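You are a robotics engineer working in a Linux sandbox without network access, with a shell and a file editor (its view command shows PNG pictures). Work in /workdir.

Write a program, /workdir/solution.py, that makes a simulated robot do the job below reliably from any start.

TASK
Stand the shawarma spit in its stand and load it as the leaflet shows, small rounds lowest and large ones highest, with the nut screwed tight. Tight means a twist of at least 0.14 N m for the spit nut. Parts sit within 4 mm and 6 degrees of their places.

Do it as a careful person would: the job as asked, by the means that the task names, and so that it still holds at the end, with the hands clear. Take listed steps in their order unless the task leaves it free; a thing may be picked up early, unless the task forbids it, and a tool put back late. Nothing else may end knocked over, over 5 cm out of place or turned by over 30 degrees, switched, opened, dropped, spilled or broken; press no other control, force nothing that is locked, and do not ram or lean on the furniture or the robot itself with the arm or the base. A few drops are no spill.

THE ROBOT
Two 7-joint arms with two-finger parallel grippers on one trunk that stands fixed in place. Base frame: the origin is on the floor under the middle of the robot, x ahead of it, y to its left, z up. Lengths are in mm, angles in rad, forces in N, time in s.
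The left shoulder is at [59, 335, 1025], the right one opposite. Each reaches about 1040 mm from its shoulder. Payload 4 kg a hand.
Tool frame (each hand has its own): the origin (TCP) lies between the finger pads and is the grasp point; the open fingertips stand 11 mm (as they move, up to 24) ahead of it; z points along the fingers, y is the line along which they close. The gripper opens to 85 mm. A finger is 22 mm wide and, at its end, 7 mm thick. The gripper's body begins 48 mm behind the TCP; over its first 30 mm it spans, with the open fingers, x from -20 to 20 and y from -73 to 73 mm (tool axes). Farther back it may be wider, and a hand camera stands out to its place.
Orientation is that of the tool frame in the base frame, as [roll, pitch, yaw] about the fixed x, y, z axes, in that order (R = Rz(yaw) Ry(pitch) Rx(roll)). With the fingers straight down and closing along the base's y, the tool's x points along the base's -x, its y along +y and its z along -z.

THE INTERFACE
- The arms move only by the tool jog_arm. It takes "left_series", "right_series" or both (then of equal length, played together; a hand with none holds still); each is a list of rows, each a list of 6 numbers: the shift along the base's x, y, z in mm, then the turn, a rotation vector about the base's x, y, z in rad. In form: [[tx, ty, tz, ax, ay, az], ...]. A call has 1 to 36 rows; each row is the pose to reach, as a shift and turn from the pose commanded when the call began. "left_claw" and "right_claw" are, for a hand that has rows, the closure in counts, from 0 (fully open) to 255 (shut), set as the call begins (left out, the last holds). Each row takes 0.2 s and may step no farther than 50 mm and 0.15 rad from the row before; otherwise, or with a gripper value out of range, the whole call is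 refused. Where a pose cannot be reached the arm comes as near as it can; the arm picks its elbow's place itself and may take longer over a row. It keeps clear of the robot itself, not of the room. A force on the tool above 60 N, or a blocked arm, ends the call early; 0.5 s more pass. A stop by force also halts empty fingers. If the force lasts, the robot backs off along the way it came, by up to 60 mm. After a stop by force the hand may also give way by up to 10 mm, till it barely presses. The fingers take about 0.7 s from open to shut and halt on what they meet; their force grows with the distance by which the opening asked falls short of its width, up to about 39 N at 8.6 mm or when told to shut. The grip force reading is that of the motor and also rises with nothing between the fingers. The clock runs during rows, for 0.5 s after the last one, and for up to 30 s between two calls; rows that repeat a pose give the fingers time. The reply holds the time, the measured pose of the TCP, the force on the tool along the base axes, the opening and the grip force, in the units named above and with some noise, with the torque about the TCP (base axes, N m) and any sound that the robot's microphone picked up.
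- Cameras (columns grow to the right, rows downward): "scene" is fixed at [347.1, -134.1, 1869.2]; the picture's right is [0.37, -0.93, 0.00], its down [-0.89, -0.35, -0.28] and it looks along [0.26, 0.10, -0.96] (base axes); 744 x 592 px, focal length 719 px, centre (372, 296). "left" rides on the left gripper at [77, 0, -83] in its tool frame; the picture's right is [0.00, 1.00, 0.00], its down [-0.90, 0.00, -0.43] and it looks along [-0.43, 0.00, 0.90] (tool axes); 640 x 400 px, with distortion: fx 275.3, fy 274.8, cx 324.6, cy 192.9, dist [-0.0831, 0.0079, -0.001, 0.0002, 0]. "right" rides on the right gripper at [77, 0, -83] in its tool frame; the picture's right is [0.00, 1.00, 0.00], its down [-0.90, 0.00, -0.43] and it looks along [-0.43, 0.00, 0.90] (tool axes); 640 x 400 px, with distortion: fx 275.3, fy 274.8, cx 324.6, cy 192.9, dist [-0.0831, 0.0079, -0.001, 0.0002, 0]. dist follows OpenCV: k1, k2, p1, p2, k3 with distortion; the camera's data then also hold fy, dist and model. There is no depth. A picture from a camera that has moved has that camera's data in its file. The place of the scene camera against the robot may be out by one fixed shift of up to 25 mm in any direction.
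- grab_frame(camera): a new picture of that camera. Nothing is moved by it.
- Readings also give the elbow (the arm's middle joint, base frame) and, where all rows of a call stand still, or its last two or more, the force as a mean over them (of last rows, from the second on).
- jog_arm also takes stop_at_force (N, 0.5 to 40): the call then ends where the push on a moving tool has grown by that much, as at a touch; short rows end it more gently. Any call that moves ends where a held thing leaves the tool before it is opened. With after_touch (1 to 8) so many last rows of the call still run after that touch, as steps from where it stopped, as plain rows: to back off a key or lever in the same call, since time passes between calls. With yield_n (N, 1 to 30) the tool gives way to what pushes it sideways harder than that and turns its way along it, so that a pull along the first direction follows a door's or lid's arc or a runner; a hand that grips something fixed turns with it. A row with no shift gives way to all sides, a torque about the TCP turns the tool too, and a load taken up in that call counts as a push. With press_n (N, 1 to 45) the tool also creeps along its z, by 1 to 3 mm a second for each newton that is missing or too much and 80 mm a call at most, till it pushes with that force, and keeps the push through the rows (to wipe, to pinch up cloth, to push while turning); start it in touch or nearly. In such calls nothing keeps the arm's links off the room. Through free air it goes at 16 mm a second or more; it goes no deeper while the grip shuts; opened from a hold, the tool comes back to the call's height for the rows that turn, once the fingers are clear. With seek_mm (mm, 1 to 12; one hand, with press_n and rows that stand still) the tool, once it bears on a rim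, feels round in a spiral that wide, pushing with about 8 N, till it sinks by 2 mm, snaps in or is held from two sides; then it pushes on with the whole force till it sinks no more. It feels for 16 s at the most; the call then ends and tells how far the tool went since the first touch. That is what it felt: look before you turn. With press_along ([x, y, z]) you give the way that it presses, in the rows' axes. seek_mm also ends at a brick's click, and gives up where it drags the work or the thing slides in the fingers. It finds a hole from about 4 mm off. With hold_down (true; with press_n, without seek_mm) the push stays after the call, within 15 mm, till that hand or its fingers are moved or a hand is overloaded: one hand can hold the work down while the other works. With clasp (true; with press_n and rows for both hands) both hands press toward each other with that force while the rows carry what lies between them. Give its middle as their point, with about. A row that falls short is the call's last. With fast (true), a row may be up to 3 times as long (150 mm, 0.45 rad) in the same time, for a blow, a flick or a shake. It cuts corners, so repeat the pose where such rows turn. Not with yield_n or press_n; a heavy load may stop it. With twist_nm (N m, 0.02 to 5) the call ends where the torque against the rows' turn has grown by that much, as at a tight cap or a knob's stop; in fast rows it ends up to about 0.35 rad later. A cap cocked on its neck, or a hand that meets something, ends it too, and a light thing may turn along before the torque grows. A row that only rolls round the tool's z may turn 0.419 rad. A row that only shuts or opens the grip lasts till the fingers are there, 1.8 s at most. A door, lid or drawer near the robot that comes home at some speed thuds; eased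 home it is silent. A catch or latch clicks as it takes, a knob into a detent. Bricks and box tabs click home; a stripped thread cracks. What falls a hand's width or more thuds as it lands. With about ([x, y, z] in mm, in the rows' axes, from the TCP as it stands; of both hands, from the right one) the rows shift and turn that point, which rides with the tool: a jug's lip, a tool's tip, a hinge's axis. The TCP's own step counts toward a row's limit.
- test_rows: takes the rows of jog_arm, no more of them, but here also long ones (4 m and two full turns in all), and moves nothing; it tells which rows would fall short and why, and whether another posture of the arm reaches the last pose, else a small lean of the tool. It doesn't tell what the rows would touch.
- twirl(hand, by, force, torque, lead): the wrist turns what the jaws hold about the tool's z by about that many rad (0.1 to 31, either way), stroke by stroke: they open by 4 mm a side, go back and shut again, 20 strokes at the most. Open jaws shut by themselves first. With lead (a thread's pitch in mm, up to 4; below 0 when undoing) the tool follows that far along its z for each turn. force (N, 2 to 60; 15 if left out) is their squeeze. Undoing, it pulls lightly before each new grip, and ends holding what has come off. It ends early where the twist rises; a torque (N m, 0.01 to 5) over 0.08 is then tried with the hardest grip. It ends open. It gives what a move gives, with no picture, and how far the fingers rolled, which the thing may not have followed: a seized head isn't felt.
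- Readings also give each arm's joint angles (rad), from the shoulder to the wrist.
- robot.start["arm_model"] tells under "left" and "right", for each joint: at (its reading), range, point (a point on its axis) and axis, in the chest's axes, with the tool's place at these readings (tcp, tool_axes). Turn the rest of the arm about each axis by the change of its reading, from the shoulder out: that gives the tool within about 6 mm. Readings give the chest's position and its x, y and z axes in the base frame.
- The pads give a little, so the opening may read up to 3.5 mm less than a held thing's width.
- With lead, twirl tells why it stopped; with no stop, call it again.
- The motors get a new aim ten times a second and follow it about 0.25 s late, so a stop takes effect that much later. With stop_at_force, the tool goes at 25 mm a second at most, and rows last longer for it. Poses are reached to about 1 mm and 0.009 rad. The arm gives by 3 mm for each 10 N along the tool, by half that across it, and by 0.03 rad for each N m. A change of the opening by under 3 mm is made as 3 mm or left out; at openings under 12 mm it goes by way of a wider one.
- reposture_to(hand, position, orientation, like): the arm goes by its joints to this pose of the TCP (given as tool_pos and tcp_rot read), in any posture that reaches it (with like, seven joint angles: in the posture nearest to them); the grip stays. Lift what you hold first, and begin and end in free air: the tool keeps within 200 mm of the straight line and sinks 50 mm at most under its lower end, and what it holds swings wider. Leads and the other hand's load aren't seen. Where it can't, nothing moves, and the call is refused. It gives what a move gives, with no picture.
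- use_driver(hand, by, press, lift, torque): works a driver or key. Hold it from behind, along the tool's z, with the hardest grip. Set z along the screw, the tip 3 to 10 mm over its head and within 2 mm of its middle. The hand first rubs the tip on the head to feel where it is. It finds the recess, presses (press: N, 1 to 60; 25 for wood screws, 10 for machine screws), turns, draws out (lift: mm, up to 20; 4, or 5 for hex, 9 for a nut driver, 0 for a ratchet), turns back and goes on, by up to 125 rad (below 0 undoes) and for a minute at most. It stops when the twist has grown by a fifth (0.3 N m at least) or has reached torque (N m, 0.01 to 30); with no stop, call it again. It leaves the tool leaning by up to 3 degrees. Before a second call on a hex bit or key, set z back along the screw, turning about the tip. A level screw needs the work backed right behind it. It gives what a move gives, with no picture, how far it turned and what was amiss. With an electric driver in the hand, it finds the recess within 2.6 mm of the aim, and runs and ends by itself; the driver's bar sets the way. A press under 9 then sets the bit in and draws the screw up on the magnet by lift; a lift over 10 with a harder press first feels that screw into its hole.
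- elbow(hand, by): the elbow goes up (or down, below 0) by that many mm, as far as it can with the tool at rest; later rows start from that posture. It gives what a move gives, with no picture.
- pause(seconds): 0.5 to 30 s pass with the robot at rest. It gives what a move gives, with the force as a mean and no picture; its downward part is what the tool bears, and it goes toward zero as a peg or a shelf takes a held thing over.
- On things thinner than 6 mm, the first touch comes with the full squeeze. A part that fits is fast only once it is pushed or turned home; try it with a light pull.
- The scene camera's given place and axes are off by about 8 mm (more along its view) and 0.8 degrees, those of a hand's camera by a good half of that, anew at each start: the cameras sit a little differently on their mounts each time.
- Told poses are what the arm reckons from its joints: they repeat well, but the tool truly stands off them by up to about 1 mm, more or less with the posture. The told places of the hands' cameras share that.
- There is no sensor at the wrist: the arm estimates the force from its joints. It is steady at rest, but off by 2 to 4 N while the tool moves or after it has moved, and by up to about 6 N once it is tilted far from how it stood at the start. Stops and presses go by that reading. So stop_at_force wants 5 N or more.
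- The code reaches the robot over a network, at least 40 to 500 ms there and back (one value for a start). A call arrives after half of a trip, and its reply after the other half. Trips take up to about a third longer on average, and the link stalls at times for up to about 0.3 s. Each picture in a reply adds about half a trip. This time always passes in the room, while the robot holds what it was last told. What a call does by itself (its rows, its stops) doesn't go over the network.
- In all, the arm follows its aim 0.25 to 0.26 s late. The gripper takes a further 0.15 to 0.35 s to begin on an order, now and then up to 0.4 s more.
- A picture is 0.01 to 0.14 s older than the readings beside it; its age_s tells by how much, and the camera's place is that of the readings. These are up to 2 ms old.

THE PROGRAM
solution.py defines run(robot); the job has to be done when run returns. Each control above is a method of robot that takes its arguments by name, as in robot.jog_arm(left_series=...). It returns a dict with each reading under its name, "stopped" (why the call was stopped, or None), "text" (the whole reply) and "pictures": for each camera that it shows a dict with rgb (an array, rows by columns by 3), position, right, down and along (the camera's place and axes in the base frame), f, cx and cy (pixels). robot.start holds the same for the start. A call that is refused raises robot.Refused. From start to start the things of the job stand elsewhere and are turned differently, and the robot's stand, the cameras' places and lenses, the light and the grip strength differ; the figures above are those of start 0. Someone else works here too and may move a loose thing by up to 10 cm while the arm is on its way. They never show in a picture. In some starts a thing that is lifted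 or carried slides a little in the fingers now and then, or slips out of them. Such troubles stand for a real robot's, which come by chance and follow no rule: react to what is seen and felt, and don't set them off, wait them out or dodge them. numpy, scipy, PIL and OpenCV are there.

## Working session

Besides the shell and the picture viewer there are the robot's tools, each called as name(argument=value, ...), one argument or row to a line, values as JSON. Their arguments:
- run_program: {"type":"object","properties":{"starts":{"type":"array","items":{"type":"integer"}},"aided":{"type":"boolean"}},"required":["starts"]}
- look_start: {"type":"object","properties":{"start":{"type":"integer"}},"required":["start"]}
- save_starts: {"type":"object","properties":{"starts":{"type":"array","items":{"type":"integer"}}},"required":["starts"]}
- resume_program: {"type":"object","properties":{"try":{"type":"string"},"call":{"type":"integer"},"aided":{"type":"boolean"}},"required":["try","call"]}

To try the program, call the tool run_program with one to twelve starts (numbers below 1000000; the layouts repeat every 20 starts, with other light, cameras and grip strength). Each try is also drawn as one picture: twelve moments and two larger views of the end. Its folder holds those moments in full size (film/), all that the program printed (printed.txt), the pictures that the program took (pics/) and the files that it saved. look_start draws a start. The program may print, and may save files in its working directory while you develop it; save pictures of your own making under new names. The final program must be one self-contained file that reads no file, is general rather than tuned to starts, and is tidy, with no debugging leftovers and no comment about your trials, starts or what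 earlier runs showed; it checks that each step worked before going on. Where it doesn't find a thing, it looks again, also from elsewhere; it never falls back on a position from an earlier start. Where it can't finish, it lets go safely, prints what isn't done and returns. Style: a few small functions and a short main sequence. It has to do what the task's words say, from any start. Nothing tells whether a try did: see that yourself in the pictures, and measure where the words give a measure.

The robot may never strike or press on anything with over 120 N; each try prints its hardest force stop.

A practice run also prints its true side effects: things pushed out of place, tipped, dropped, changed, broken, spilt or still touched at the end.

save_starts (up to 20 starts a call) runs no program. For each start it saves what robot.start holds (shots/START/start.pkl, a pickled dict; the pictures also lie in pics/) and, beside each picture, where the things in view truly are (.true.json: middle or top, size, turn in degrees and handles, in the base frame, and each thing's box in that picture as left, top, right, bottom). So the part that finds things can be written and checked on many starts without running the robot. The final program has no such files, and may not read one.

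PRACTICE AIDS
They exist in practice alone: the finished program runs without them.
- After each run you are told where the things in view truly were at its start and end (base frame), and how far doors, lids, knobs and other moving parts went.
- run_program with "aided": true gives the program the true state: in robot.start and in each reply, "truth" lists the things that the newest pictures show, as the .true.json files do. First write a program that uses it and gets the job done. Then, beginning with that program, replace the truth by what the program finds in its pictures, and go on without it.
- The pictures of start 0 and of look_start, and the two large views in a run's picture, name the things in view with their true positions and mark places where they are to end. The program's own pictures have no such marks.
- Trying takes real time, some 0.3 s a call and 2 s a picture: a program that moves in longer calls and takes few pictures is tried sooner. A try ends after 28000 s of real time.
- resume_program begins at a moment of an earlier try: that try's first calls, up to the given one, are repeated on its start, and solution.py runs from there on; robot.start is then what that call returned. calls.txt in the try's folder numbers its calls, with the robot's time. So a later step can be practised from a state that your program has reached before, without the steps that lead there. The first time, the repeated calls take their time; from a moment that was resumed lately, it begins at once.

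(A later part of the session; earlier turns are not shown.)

View /workdir/v/a.png

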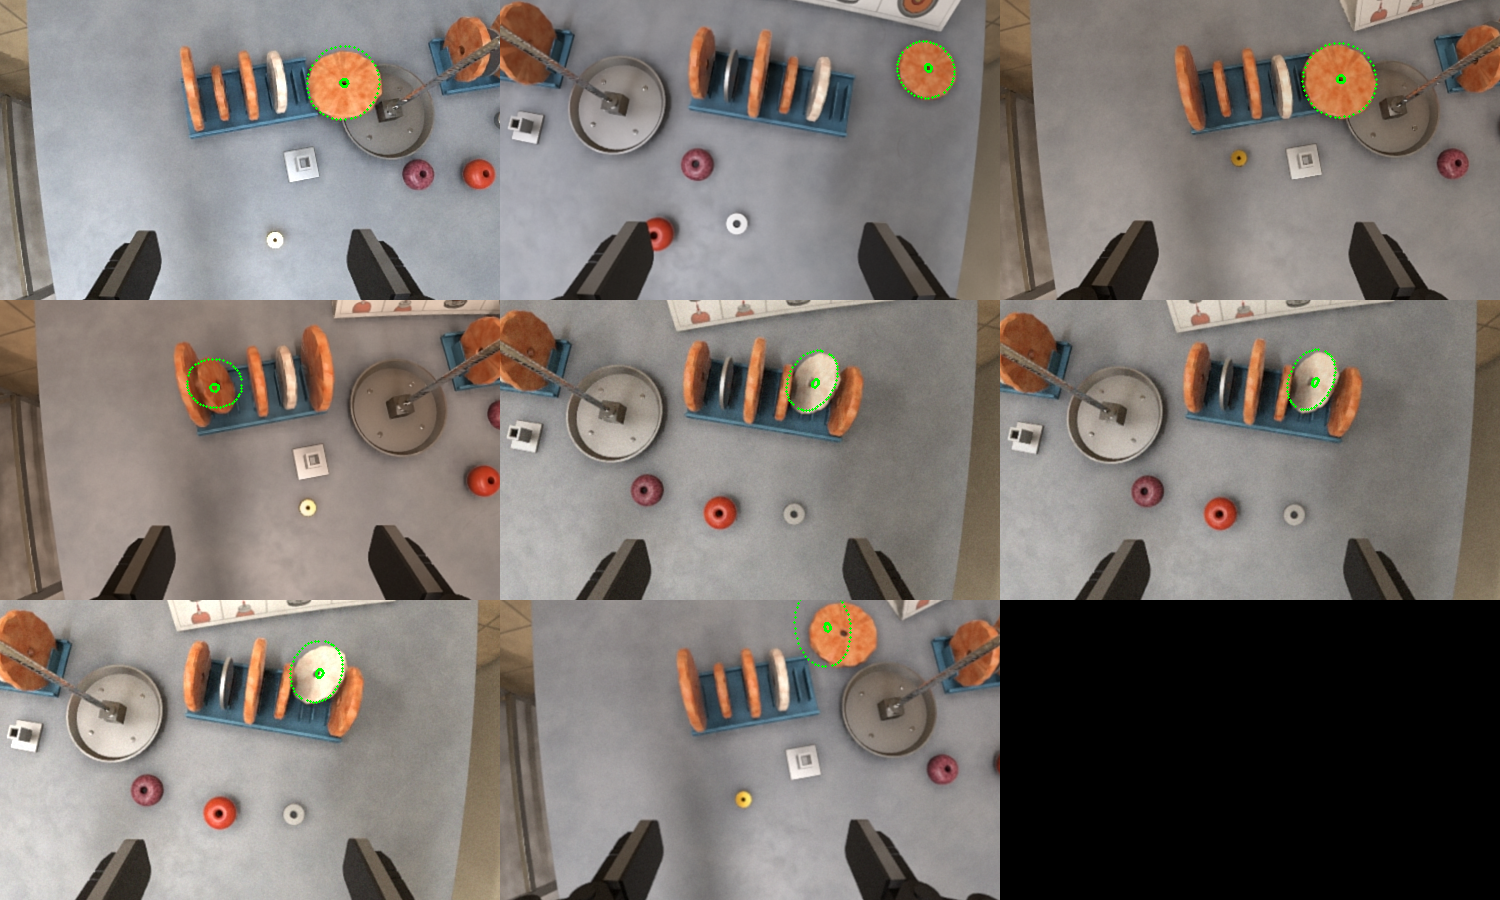

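```bash
cd /workdir && cat dev/mk.sh && wc -l src/*.py && cat src/p1.py
```

```text
#!/bin/bash
cd /workdir
if [ "$1" = final ]; then cat src/p[1-9].py > solution.py; else cat src/p[1-9].py src/dbg.py $2 > solution.py; fi
python3 -m py_compile solution.py && python3 -m pyflakes solution.py 2>/dev/null; wc -l solution.py
   68 src/dbg.py
  338 src/p1.py
  116 src/p2.py
  194 src/p3.py
  242 src/p4.py
  958 total
"""Stand the shawarma spit in its stand and load it as the leaflet shows.

Lengths are in mm and directions in degrees. The pose of a thing is two rows: its middle and its axis.
Things are found by matching their outlines to the pictures of the two hand cameras.
"""
import contextlib
import itertools

import cv2
import numpy as np
from scipy.optimize import least_squares
from scipy.spatial.transform import Rotation

AXES = np.eye(3)
FLAT, UP = AXES[:2], AXES[2]


class Mishap(Exception):
    """Something did not go as it should."""


def require(condition, complaint):
    if not condition:
        raise Mishap(complaint)


# ---------------------------------------------------------------- geometry

def dot(a, b):
    return np.einsum('...i,...i', a, b)


def unit(v):
    return v / (np.sqrt(dot(v, v))[..., None] + 1e-12)


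def heading(azimuth):
    a = np.radians(azimuth)
    return np.stack([np.cos(a), np.sin(a), 0 * a], -1)


def turn(vector):
    return Rotation.from_rotvec(vector).as_matrix()


def posed(middle, axis=UP):
    return np.stack(np.broadcast_arrays(middle, axis), -2).astype(float)


def leeway(shifts, tilts=()):
    """The ways in which a pose may stray, from vectors for its middle and vectors for its axis."""
    return np.array([[shift, 0 * UP] for shift in shifts] + [[0 * UP, tilt] for tilt in tilts], float)


def strayed(poses, amounts, spread):
    poses = poses + np.tensordot(amounts, spread, 1)
    return posed(poses[..., 0, :], unit(poses[..., 1, :]))


def spokes(axis, count):
    """Unit vectors all round an axis."""
    first = unit(np.cross(axis, [0.8, 0.1, 0.6]))
    angle = np.linspace(0, 2 * np.pi, count, endpoint=False)[:, None]
    return np.cos(angle) * first + np.sin(angle) * np.cross(axis, first)


def grid(low, high, step):
    lines = [np.arange(a, b + step / 2, step) for a, b in zip(low, high)]
    return np.stack(np.meshgrid(*lines, indexing='ij'), -1).reshape(-1, 3)


# ---------------------------------------------------------------- shapes
# edges(poses, eye) gives points on the edges that show from the eye, and the edges' directions there.

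class Part:
    """A turned body with a hole along its axis; the profile lists (radius, height) of its rings."""

    def __init__(self, name, profile, hole, tint, squeeze=0):
        self.name, self.profile, self.hole, self.tint, self.squeeze = name, np.array(profile, float), hole, tint, squeeze
        self.radius, self.height = self.profile[:, 0].max(), np.ptp(self.profile[:, 1])

    def edges(self, poses, eye, count=24):
        middle, axis = poses[..., :1, :], poses[..., 1:, :]
        out = spokes(axis, count)
        sight = unit(eye - middle - self.radius * out)
        face, flank = dot(axis, sight), dot(out, sight)
        normal = np.stack([abs(face), -np.sign(face) * flank], -1)
        ring = self.profile[(normal @ self.profile.T).argmax(-1)]
        return (middle + ring[..., :1] * out + ring[..., 1:] * axis,
                np.cross(normal[..., :1] * out + normal[..., 1:] * axis, sight))

    def details(self, pose, eye):
        """The outline and the mouth of the hole."""
        points, along = self.edges(pose, eye, 48)
        out = spokes(pose[1], 24)
        mouth = pose[0] + np.sign((eye - pose[0]) @ pose[1]) * pose[1] * self.height / 2 + self.hole * out
        return np.r_[points, mouth], np.r_[along, np.cross(pose[1], out)]


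class Rod:
    """The sides of a stepped rod; each stretch is (radius, from, to) along its axis."""
    tint = None

    def __init__(self, *stretches):
        self.rings = np.array([(side * radius, height) for radius, low, high in stretches
                               for height in np.linspace(low, high, 8) for side in (-1, 1)])

    def edges(self, poses, eye):
        middle, axis = poses[..., :1, :], poses[..., 1:, :]
        points = middle + self.rings[:, :1] * unit(np.cross(axis, eye - middle)) + self.rings[:, 1:] * axis
        return points, np.broadcast_to(axis, points.shape)

    details = edges


class Square:
    """A level square; its axis runs along a side."""
    tint = None

    def __init__(self, side):
        self.side = side

    def edges(self, poses, eye):
        middle, axis = poses[..., :1, :], poses[..., 1:, :]
        along = np.concatenate([axis, np.cross(UP, axis), -axis, np.cross(axis, UP)], -2).repeat(8, -2)
        offset = np.tile(np.linspace(-0.38, 0.38, 8), 4)[:, None]
        return middle + self.side * (np.cross(along, UP) / 2 + offset * along), along

    details = edges


class Pads:
    """The edges of the open fingers' pads, in the tool frame."""
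    tint = None
    lines = np.array([[(11, 44, -24), (11, 44, 4)], [(11, 49, -24), (11, 49, 4)], [(-11, 42.6, -24), (-11, 42.6, 2)],
                      [(-5, 42.6, 10.5), (5, 42.6, 10.5)], [(11, 44.6, -27), (11, 48, -27)], [(11, 43, 7), (11, 48, 7)]])

    def edges(self, poses, eye):
        start, end = np.r_[self.lines, self.lines * [1, -1, 1]].swapaxes(0, 1)
        points = poses[..., :1, :] + np.linspace(start, end, 5).reshape(-1, 3)
        return points, np.broadcast_to(np.tile(unit(end - start), (5, 1)), points.shape)

    details = edges


def slab(radius, height, bevel):
    return [(radius - bevel * k, side * (height / 2 - bevel * (1 - k))) for side in (-1, 1) for k in (0, 1)]


CHICKEN, CREAM, STEEL, TEAL = (0.48, -0.46), (0.13, -0.14), (0.04, -0.05), (-0.32, 0.14)  # log red and blue over green
PLATE = Part('foot plate', slab(41, 6, 0.5), 6.5, STEEL)
SMALL = Part('small round', slab(42.5, 14, 2.5), 6.5, CHICKEN, 10)
FAT = Part('fat round', slab(47.5, 14, 2.5), 6.5, CREAM, 10.5)
MEDIUM = Part('medium round', slab(52.5, 14, 2.5), 6.5, CHICKEN, 10)
LARGE = Part('large round', slab(62.5, 14, 2.5), 6.5, CHICKEN, 9)
ONION = Part('onion half', [(26.5, -10), (27, -3), (25.5, 1), (22, 5), (17, 8), (10, 10)], 7, (0.55, 0.08), 49)
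TOMATO = Part('tomato', [(12, -17), (19, -13.5), (24, -8), (26.5, -2.5), (26.5, 2.5), (24, 8), (19, 13.5), (12, 17)],
              7, (0.92, -0.33), 48.5)
COLLAR = Part('top collar', slab(17.5, 12, 0.5), 6.7, STEEL)
NUT = Part('spit nut', slab(13.3, 15, 1), 4.2, (0.22, -0.85))
ROUNDS = [PLATE, SMALL, SMALL, FAT, MEDIUM, MEDIUM, MEDIUM, FAT, LARGE, LARGE, LARGE]  # in the leaflet's order
TOPS = [ONION, TOMATO, COLLAR, NUT]

RIM, SOCKET, HOLDER = Part('rim of the tray', [(85.5, 0)], 84, STEEL), Square(32), Square(54)
FLANGE = Part('flange of the spit', slab(13, 6, 0.5), 5, None)  # the pose of the spit is that of its flange
SHOULDER, TIP = 217, 231  # heights on the spit
SHAFT = Rod((5, 20, 110), (5, 120, 210))


# ---------------------------------------------------------------- pictures

CAMERA = np.array([77.0, 0.0, -83.0])  # the hand camera in the tool frame
CAMERA_AXES = np.array([[0, 1, 0], [-0.903, 0, -0.43], [-0.43, 0, 0.903]])
MOUNT = np.outer([1, 0, 0], -CAMERA_AXES @ CAMERA)


class View:
    """A picture with the place and the lens of its camera."""

    def __init__(self, picture, tool, mount, grey):
        u, _, vt = np.linalg.svd(np.array([picture['right'], picture['down'], picture['along']], float))
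        self.picture, self.tool, self.told_axes = picture, tool, u @ vt
        self.lens = np.array([[picture['f'], 0, picture['cx']], [0, picture['fy'], picture['cy']], [0, 0, 1]], float)
        self.dist = np.array(picture['dist'], float)
        self.remount(mount)
        self.rgb, self.grey = picture['rgb'], grey
        self.smooth = cv2.GaussianBlur(self.rgb.astype(np.float32), (0, 0), 0.7)
        self.dark = 0.45 * np.median(self.smooth.max(-1))
        dy, dx = np.gradient(self.smooth, axis=(0, 1))
        flow = cv2.GaussianBlur(np.dstack([dot(dx, dx) - dot(dy, dy), 2 * dot(dx, dy), dot(dx, dx) + dot(dy, dy)]), (0, 0), 1.2)
        self.contours = flow[..., :2] / (flow[..., 2:] + 60)  # cosine and sine of twice the gradient's angle

    def remount(self, mount):
        """Place the camera; mount holds the TCP in its frame, the error of its axes and the error of its arm."""
        self.axes = turn(mount[1]).T @ self.told_axes
        self.eye = self.tool - mount[0] @ self.axes + mount[2]

    def project(self, points):
        local = (points - self.eye) @ self.axes.T
        x, y = (np.clip(local[..., k] / np.maximum(local[..., 2], 1), -2, 2) for k in (0, 1))
        k1, k2, p1, p2, k3 = self.dist
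        r = x * x + y * y
        gain = 1 + r * (k1 + r * (k2 + r * k3)) + 2 * (p1 * y + p2 * x)
        return np.stack([x * gain + p2 * r, y * gain + p1 * r], -1) * self.lens.diagonal()[:2] + self.lens[:2, 2]

    def trace(self, points, along):
        """Where edges lie in the picture, and the way across them."""
        pixels = self.project(points)
        return pixels, unit(self.project(points + 0.5 * along) - pixels)[..., ::-1] * [1, -1]

    def holds(self, pixels):
        return ((pixels > 2) & (pixels < np.array(self.rgb.shape[1::-1]) - 3)).all(-1)

    def tints(self, points):
        """The tint at points, regardless of brightness, and their colour."""
        colour = sample(self.smooth, self.project(points))
        return np.log((colour[..., ::2] + 8) / (colour[..., 1:2] + 8)) - self.grey, colour

    def likeness(self, tint, points):
        """How well points match a tint; glare may be anything, and what is dark is the gripper."""
        seen, colour = self.tints(points)
        miss = seen - np.clip(seen @ tint / np.dot(tint, tint), 0.7, 1.4)[..., None] * np.array(tint)
        match = np.exp(-dot(miss, miss) / (0.1 + 0.12 * np.hypot(*tint)) ** 2)
        return np.maximum(match * (colour[..., 0] + colour[..., 2] > 2 * self.dark), 0.8 * (colour[..., 1] > 240))


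def sample(image, pixels):
    return cv2.remap(image, pixels.astype(np.float32), None, cv2.INTER_LINEAR, borderMode=cv2.BORDER_REPLICATE)


def evidence(shape, poses, view):
    """Per pose, how much of the shape's outline shows in the shape's colour, and how much lies in the picture."""
    points, along = shape.edges(poses, view.eye)
    pixels, across = view.trace(points, along)
    x, y = across[..., 0], across[..., 1]
    match = dot(sample(view.contours, pixels), np.stack([x * x - y * y, 2 * x * y], -1))
    if shape.tint:
        match *= view.likeness(shape.tint, 0.75 * points + 0.25 * poses[:, :1])
    inside = view.holds(pixels)
    return np.stack([(match * inside).mean(-1), inside.mean(-1)], -1)


def ranked(shape, poses, views, keep):
    """The poses that match best, with their scores; poor ones are dropped picture by picture."""
    sums = np.zeros((len(poses), 2))
    for count, view in enumerate(views, 1):
        sums += np.concatenate([evidence(shape, some, view) for some in np.array_split(poses, len(poses) // 2000 + 1)])
        best = np.argsort(-(sums[:, 0] + 0.3) / (sums[:, 1] + 1))[:max(keep, len(poses) // (2 if count > 1 else 1))]
        poses, sums = poses[best], sums[best]
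    scores = sums[:, 0] / np.maximum(sums[:, 1], 0.4 * len(views))
    best = np.argsort(-scores)[:keep]
    return poses[best], scores[best]


def search(shape, guesses, views, spread):
    """The best pose near any of the guesses, and its score; the rows of spread are the ways in which it may stray."""
    random = np.random.default_rng(0)
    poses, scores = ranked(shape, guesses, views, 40)
    for scale in (1, 0.6, 0.3):
        strays = strayed(poses, scale * random.normal(size=(15, len(poses), len(spread))), spread)
        poses, scores = ranked(shape, np.concatenate([poses, *strays]), views, 40)
    return fit(shape, poses[0], views, spread), scores[0]


def nearest_edges(view, pixels, across, reach):
    """The colour steps next to the given pixels, and how much each is to be trusted."""
    steps = np.arange(-reach - 1, reach + 1.01, 0.25)
    line = sample(view.smooth, pixels[:, None] + steps[:, None] * across[:, None])
    slope, steps = np.linalg.norm(line[:, 4:] - line[:, :-4], axis=-1), steps[2:-2]
    peak = np.pad((slope[:, 1:-1] >= slope[:, 2:]) & (slope[:, 1:-1] >= slope[:, :-2]), ((0, 0), (1, 1)))
    best = (peak * np.sqrt(slope) * np.exp(-(steps / reach) ** 2)).argmax(1)
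    trust = (peak * slope ** 2 / (slope ** 2 + 64))[np.arange(len(best)), best] * view.holds(pixels)
    return pixels + steps[best, None] * across, trust


def fit(shape, guess, views, spread):
    """Settle a pose on the edges that lie next to its own."""
    def misses(change, found):
        gaps = [trust * dot(view.project(shape.details(strayed(guess, change, spread), view.eye)[0]) - pixels, across)
                for view, across, pixels, trust in found]
        return np.concatenate(gaps + [0.3 * change])

    change = np.zeros(len(spread))
    for reach in (4, 3, 2):
        traces = [(view, *view.trace(*shape.details(strayed(guess, change, spread), view.eye))) for view in views]
        found = [(view, across, *nearest_edges(view, pixels, across, reach)) for view, pixels, across in traces]
        change = least_squares(misses, change, loss='cauchy', f_scale=reach / 4, max_nfev=10, args=(found,)).x
    return strayed(guess, change, spread)


def ray_gaps(a, b, rays_a, rays_b):
    """For pairs of rays from two views: by how many pixels they miss each other, and where they meet."""
    rays_a, rays_b, base = rays_a @ a.axes, rays_b @ b.axes, b.eye - a.eye
    normal = np.cross(rays_a, rays_b)
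    far_a, far_b = (dot(np.cross(base, rays), normal) / (dot(normal, normal) + 1e-12) for rays in (rays_b, rays_a))
    return a.lens[0, 0] * (unit(normal) @ base) / np.hypot(far_a, far_b), a.eye + far_a[:, None] * rays_a, np.minimum(far_a, far_b)


def shared_marks(views):
    """For each two views, the rays to the marks that both show."""
    sift, marks = cv2.SIFT_create(1500, contrastThreshold=0.015, enable_precise_upscale=True), []
    for view in views:
        spots, looks = sift.detectAndCompute(cv2.cvtColor(view.rgb, cv2.COLOR_RGB2GRAY), None)
        flat = cv2.undistortPointsIter(np.array([[spot.pt] for spot in spots]), view.lens, view.dist, None, None, (3, 30, 1e-9))
        marks.append((view, unit(np.c_[flat[:, 0], np.ones(len(flat))]), looks))
    for (a, rays_a, looks_a), (b, rays_b, looks_b) in itertools.combinations(marks, 2):
        pairs = [(p.queryIdx, p.trainIdx) for p, q in cv2.BFMatcher().knnMatch(looks_a, looks_b, 2) if p.distance < 0.7 * q.distance]
        i, j = np.array(pairs, int).reshape(-1, 2).T
        gap, _, far = ray_gaps(a, b, rays_a[i], rays_b[j])
        good = (abs(gap) < 12) & (far > 140) & (far < 900)
        yield a, b, rays_a[i[good]], rays_b[j[good]]


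def seen_tcp(views):
    """Where the TCP lies in the frame of a camera, told from the fingers that show in all of its views."""
    picture = dict(views[0].picture, rgb=np.median([view.rgb for view in views], 0), **dict(zip(('right', 'down', 'along'), CAMERA_AXES)))
    guesses = around(posed(0 * UP), (16, 16, 26), 1.6, CAMERA_AXES)
    return CAMERA_AXES @ (find('gripper', Pads(), guesses, [View(picture, 0 * UP, MOUNT, 0)], leeway(AXES))[0] - CAMERA)


def calibrate(left, right):
    """Find how the two cameras sit on their mounts; also gives the places of the marks that they saw."""
    shared, tcps = list(shared_marks(left + right)), [seen_tcp(left), seen_tcp(right)]

    def mounts(errors):
        return np.stack([tcps, 0.008 * errors[:6].reshape(2, 3), np.outer([0.6, -0.6], errors[6:])], 1)

    def gaps(errors):
        for views, mount in zip((left, right), mounts(errors)):
            for view in views:
                view.remount(mount)
        return np.concatenate([ray_gaps(*pair)[0] for pair in shared])

    errors = np.zeros(9)
    for scale in (2, 0.3):
        errors = least_squares(lambda e: np.r_[gaps(e), np.tile(0.1 * e, 16)], errors, loss='cauchy', f_scale=scale).x
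    agree = abs(gaps(errors)) < 0.5
    return mounts(errors), np.concatenate([ray_gaps(*pair)[1] for pair in shared])[agree]
```

```bash
cd /workdir && cat src/p2.py src/p3.py
```

```text
# ---------------------------------------------------------------- finding the things

WORKTOP = np.array([[380.0, -540.0], [860.0, 540.0]])  # the corners of what the hands look over


def worktop(height, step):
    return grid((*WORKTOP[0], height), (*WORKTOP[1], height), step)


def around(pose, reach, step, axes=AXES):
    """Poses like this one within a box; reach is counted along the rows of axes."""
    return posed(pose[0] + grid(-np.array(reach), reach, step) @ axes, pose[1])


def clear_of(poses, other, distance):
    return poses[np.linalg.norm(poses[:, 0, :2] - other[0, :2], axis=1) > distance]


def find(name, shape, guesses, views, spread, least=0.3):
    pose, score = search(shape, guesses, views, spread)
    require(score > least, f'the {name} is not to be seen')
    return pose


def find_square(name, shape, middle, views):
    guesses = np.concatenate([around(posed(middle, heading(yaw)), (4, 4, 2), 2) for yaw in range(-45, 45, 4)])
    return find(name, shape, guesses, views, leeway(AXES, 0.02 * FLAT))


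def find_stand(views, marks):
    """The pose of the top of the stand's socket."""
    low = np.percentile(marks[((marks[:, :2] > WORKTOP[0]) & (marks[:, :2] < WORKTOP[1])).all(1), 2], 8)
    rim = find('tray', RIM, posed(worktop(low + 20, 6)), views, leeway(np.diag([3, 3, 5])))
    return find_square('stand', SOCKET, rim[0] + 15 * UP, views)


def find_spit(bench):
    return find('spit', SHAFT, posed(worktop(bench.table + 37, 4)), bench.views, leeway(2 * FLAT, 0.01 * FLAT))


def rack_places(bench):
    """Poses on the floors of the racks, with their axes along the racks."""
    floor = worktop(bench.table + 6, 4)
    rows = floor.reshape(-1, len(np.unique(floor[:, 1])), 3)
    teal = np.mean([view.likeness(TEAL, rows) * view.holds(view.project(rows)) for view in bench.views], 0) > 0.1
    count, labels = cv2.connectedComponents(cv2.dilate(teal.astype(np.uint8), np.ones((7, 7))))
    for spots in (rows[teal & (labels == label)] for label in range(1, count)):
        if len(spots) > 200:
            a, b, c, _ = np.c_[cv2.boxPoints(cv2.minAreaRect(spots[:, :2].astype(np.float32))), np.full(4, bench.table + 6)]
            short, long = sorted((a - b, c - b), key=np.linalg.norm)
            along, across = np.meshgrid(np.linspace(0, 1, 130), np.linspace(0.25, 0.75, 11))
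            yield posed(b + along.reshape(-1, 1) * long + across.reshape(-1, 1) * short, unit(long))


def find_racked(bench, parts):
    """Those of the parts that stand in the racks, as (part, pose). The best match claims its slot first."""
    matches, found = [], []
    for part in dict.fromkeys(parts):
        poses, scores = ranked(part, bench.racks + [part.radius * UP, 0 * UP], bench.views, 300)
        matches += [(part is PLATE, -score, part, pose) for pose, score in zip(poses, scores) if score > 0.17]
    wanted = list(parts)
    for _, _, part, pose in sorted(matches, key=lambda match: match[:2]):
        if part in wanted and all(abs((pose[0] - other[0]) @ other[1]) > 25 for _, other in found):
            wanted.remove(part)
            found.append((part, fit(part, pose, bench.views, leeway(2 * FLAT))))
    return found


def find_parts(bench, parts):
    """Where the parts are, as (part, pose); those that do not show are left out."""
    found = find_racked(bench, [part for part in parts if part in ROUNDS])
    for part in (part for part in parts if part in TOPS):
        guesses = clear_of(posed(worktop(bench.table + part.height / 2, 4)), bench.holder, 35)
        pose, score = search(part, guesses, bench.views, leeway(2 * FLAT))
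        if score > 0.3:
            found.append((part, pose))
    return found


def find_again(bench, arm, part, pose):
    """The pose of a part from close by; it may have been moved on the table, or stand askew in its slot."""
    if part in TOPS:
        return find(part.name, part, clear_of(around(pose, (110, 110, 0), 2.5), bench.holder, 35), [arm.look()], leeway(1.5 * FLAT))
    along = np.cross(pose[1], UP)
    spread = leeway([2 * along, 1.5 * pose[1]], [0.04 * UP, 0.06 * along])
    guesses = strayed(pose, np.array(list(itertools.product(range(-6, 7), range(-5, 6), range(-3, 4), range(-4, 5)))), spread)
    return find(part.name, part, guesses, bench.look(), spread, 0.2)


def find_held(bench, arm, part, held):
    """The pose of a part in the tool frame; it may have slid or pivoted between the pads."""
    require(arm.holding, f'the {part.name} slipped out of the fingers')
    frame, pose = arm.axes.T, arm.absolute(held)
    if part in ROUNDS:
        guesses, views, spread = around(pose, (42, 0, 30), 1.5, frame), bench.look(), leeway(frame[::2])
    elif part is NUT:  # the fingers hide it from the other hand
        guesses, views, spread = around(pose, (8, 8, 0), 1), [arm.look()], leeway(FLAT)
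    else:
        guesses, views, spread = around(pose, (15, 0, 15), 1, frame), bench.look(), leeway(frame * [[1], [0.3], [1]], 0.02 * frame[::2])
    return arm.relative(find(part.name, part, guesses, views, spread, 0.2))


def find_held_spit(arm, watcher, held):
    """The pose of the spit in the tool frame; it may have slid down between the pads."""
    pose, frame = arm.absolute(held), np.array([np.cross(UP, arm.axes[:, 1]), arm.axes[:, 1], UP])
    pose[0] -= 20 * UP
    return arm.relative(find('flange', FLANGE, around(pose, (4, 0, 26), 1, frame), [watcher.look()], leeway(frame[::2]), 0.2))


def on_stack(bench, part, views):
    """Whether the part shows on top of the stack; the nut stays above it till it is screwed down."""
    seat = posed(np.r_[bench.spit[0, :2], bench.top + part.height / 2])
    pose, score = search(part, around(seat, (3, 3, 18), 1.5), views, leeway(AXES))
    return score > 0.2 and (part is NUT or abs(pose[0, 2] - seat[0, 2]) < 7)


# ---------------------------------------------------------------- the arms

# Places of the hand as (x, y outward, z), with its heading inward, its tilt from straight down and its roll.
HOME = (580, 270, 1080), 15, 65
SURVEY = [((560, 270, 1110), 10, 30), ((500, 220, 1110), 20, 40, 55), ((500, 340, 1110), 0, 40, -55),
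          ((660, 360, 1090), 10, 20, -55), ((680, 210, 1090), 20, 25, 55), ((640, 420, 1090), 55, 40),
          ((560, 180, 1110), -25, 35)]
WRIST_DOWN, WRIST_UP = (0.1, 0.1, 0.1, 1.7, -0.1, 0.8, 0.1), (0.1, 0.1, 0.1, 2.3, 0.6, -0.45, -0.4)  # joint angles
OPEN = 85


class Arm:
    """One arm with its gripper and its camera. A stance is a place of the tool with the tool's axes."""

    def __init__(self, robot, side):
        self.robot, self.side, self.sign = robot, side, 1 if side == 'left' else -1
        self.reply, self.mount, self.grey = robot.start, MOUNT, np.zeros(2)
        self.opening, self.way_back = OPEN, []

    def read(self, name):
        return np.array(self.reply[f'{self.side}_{name}'])

    @property
    def place(self):
        return self.read('tool_pos')

    @property
    def axes(self):
        return Rotation.from_euler('xyz', self.read('tcp_rot')).as_matrix()

    @property
    def holding(self):
        return self.read('gripper_width') > self.opening + 1.3

    def own(self, x, y, z):
        return np.array([x, self.sign * y, z], float)

    def inward(self, angle):
        return heading(-self.sign * angle)

    def leaning(self, inward, tilt, roll=0):
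        ahead, sine, cosine = self.inward(inward), np.sin(np.radians(tilt)), np.cos(np.radians(tilt))
        x, z = cosine * ahead + sine * UP, sine * ahead - cosine * UP
        return np.column_stack([x, np.cross(z, x), z]) @ turn(-self.sign * np.radians(roll) * UP)

    def stance(self, place, *angles):
        return self.own(*place), self.leaning(*angles)

    def move(self, *way, step=40, **options):
        """Go through the stances; tells whether the tool came to the last one unhindered."""
        path = [(self.place, self.axes)]
        for place, axes in way:
            start, start_axes = path[-1]
            swing = Rotation.from_matrix(axes @ start_axes.T).as_rotvec()
            count = int(max(np.linalg.norm(place - start) / step, np.linalg.norm(swing) / 0.12)) + 1
            path += [(start + k / count * (place - start), turn(k / count * swing) @ start_axes) for k in range(1, count + 1)]
        for first in range(1, len(path), 36):
            part = path[first:first + 36]
            rows = [np.r_[place - self.place, Rotation.from_matrix(axes @ self.axes.T).as_rotvec()].tolist() for place, axes in part]
            self.reply = self.robot.jog_arm(**{f'{self.side}_series': rows, f'{self.side}_claw': round(255 - 3 * self.opening)}, **options)
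            if self.reply['stopped'] or np.linalg.norm(self.place - part[-1][0]) > 6:
                return False
        return True

    def go(self, *way, **options):
        require(self.move(*way, **options), f'the {self.side} hand did not get where it was to go')

    def shift(self, vector, **options):
        return self.move((self.place + vector, self.axes), **options)

    def settle(self, place, axes):
        """Go to a stance as exactly as the arm can."""
        for _ in range(3):
            self.go((place, axes), step=20)
            if np.linalg.norm((self.place - place)[:2]) < 0.7:
                return

    def grip(self, opening):
        self.opening = float(opening)
        self.shift(0 * UP)

    def carry(self, name, *way, **options):
        """Go on with a thing in the hand, and keep the way back."""
        for stance in way:
            self.way_back.insert(0, (self.place, self.axes))
            arrived = self.move(stance, **options)
            require(self.holding, f'the {name} slipped out of the fingers')
            require(arrived, f'the way of the {name} is blocked')

    def release(self, opening, back):
        self.way_back = []
        self.grip(min(opening, OPEN))
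        self.go((self.place + back, self.axes), step=15)

    def put_back(self):
        """Take what the hand still holds back to where it came from, and let go."""
        if self.holding and self.way_back:
            self.move(*self.way_back[:-1], step=20)
            self.move(self.way_back[-1], step=4, stop_at_force=10)
        if self.holding or self.way_back:
            self.release(self.read('gripper_width') + 12, -45 * self.axes[:, 2])

    def reposture(self, stance, joints):
        """Unwind the arm on its way to a stance; where it finds no way, it tries a little higher."""
        for lift in (0, 15, 30, 45):
            if np.abs(self.read('joint angles') - joints).max() > 0.7:
                with contextlib.suppress(self.robot.Refused):
                    self.reply = self.robot.reposture_to(hand=self.side, position=(stance[0] + lift * UP).tolist(), like=list(joints),
                                                         orientation=Rotation.from_matrix(stance[1]).as_euler('xyz').tolist())

    def home(self):
        """Rise and go home with the empty hand."""
        home = self.stance(*HOME)
        if np.linalg.norm(self.place - home[0]) > 10:
            self.move((np.r_[self.place[:2], max(self.place[2], 1060)], self.axes), home)
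        self.reposture(home, WRIST_UP)

    def look(self):
        return View(self.robot.grab_frame(camera=self.side)['pictures'][self.side], self.place, self.mount, self.grey)

    def survey(self):
        """Pictures of this side of the table from many directions."""
        self.opening = OPEN
        self.reposture(self.stance(*SURVEY[0]), WRIST_DOWN)
        views = []
        for stance in SURVEY:
            self.go(self.stance(*stance))
            views.append(self.look())
        self.go(self.stance(*SURVEY[0]))
        self.reposture(self.stance(*HOME), WRIST_UP)
        return views

    def relative(self, pose):
        """A pose in the tool frame."""
        return posed(pose[0] - self.place, pose[1]) @ self.axes

    def absolute(self, held):
        return held @ self.axes.T + [self.place, 0 * UP]


class Bench:
    """The two arms and what they know of the table."""

    def __init__(self, robot):
        self.left, self.right = self.arms = Arm(robot, 'left'), Arm(robot, 'right')
        self.views, self.found = [], []
        self.table = self.socket = self.holder = self.racks = self.spit = self.top = None

    def hands_for(self, place):
        """The arm that works on this side, and the one that watches."""
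        return self.arms if place[1] > 0 else self.arms[::-1]

    def look(self):
        return [arm.look() for arm in self.arms]

    def survey(self):
        left, right = (arm.survey() for arm in self.arms)
        self.views = [view for pair in zip(left, right) for view in pair]
        return left, right

    def get_bearings(self):
        """Calibrate both cameras on what they see, and find the stand, the spit's holder and the racks."""
        for arm in self.arms:
            arm.go((arm.own(420, 330, 1150), arm.axes))
        sets = self.survey()
        mounts, marks = calibrate(*sets)
        for arm, views, mount in zip(self.arms, sets, mounts):
            spots = worktop(np.median(marks[:, 2]), 20)[:, None]
            arm.mount = mount
            arm.grey = arm.grey + np.median(np.concatenate([view.tints(spots)[0][view.holds(view.project(spots))] for view in views]), 0)
            for view in views:
                view.grey = arm.grey
        self.socket = find_stand(self.views, marks)
        self.table = self.socket[0, 2] - 34
        self.holder = find_square('holder', HOLDER, find_spit(self)[0] - 33 * UP, self.views)
        self.racks = np.concatenate(list(rack_places(self)))

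    def clear_hands(self):
        for arm in self.arms:
            with contextlib.suppress(Mishap):
                arm.put_back()
        for arm in self.arms:
            arm.home()

    def watch(self, arm):
        """Let an arm look down on the spit."""
        axes = arm.leaning(45, 70)
        place = self.spit[0] + (TIP + 227) * UP - 160 * arm.inward(45) - axes @ CAMERA
        if np.linalg.norm(arm.place - place) > 10:
            arm.opening = OPEN
            arm.home()
            arm.go((place, axes))
```

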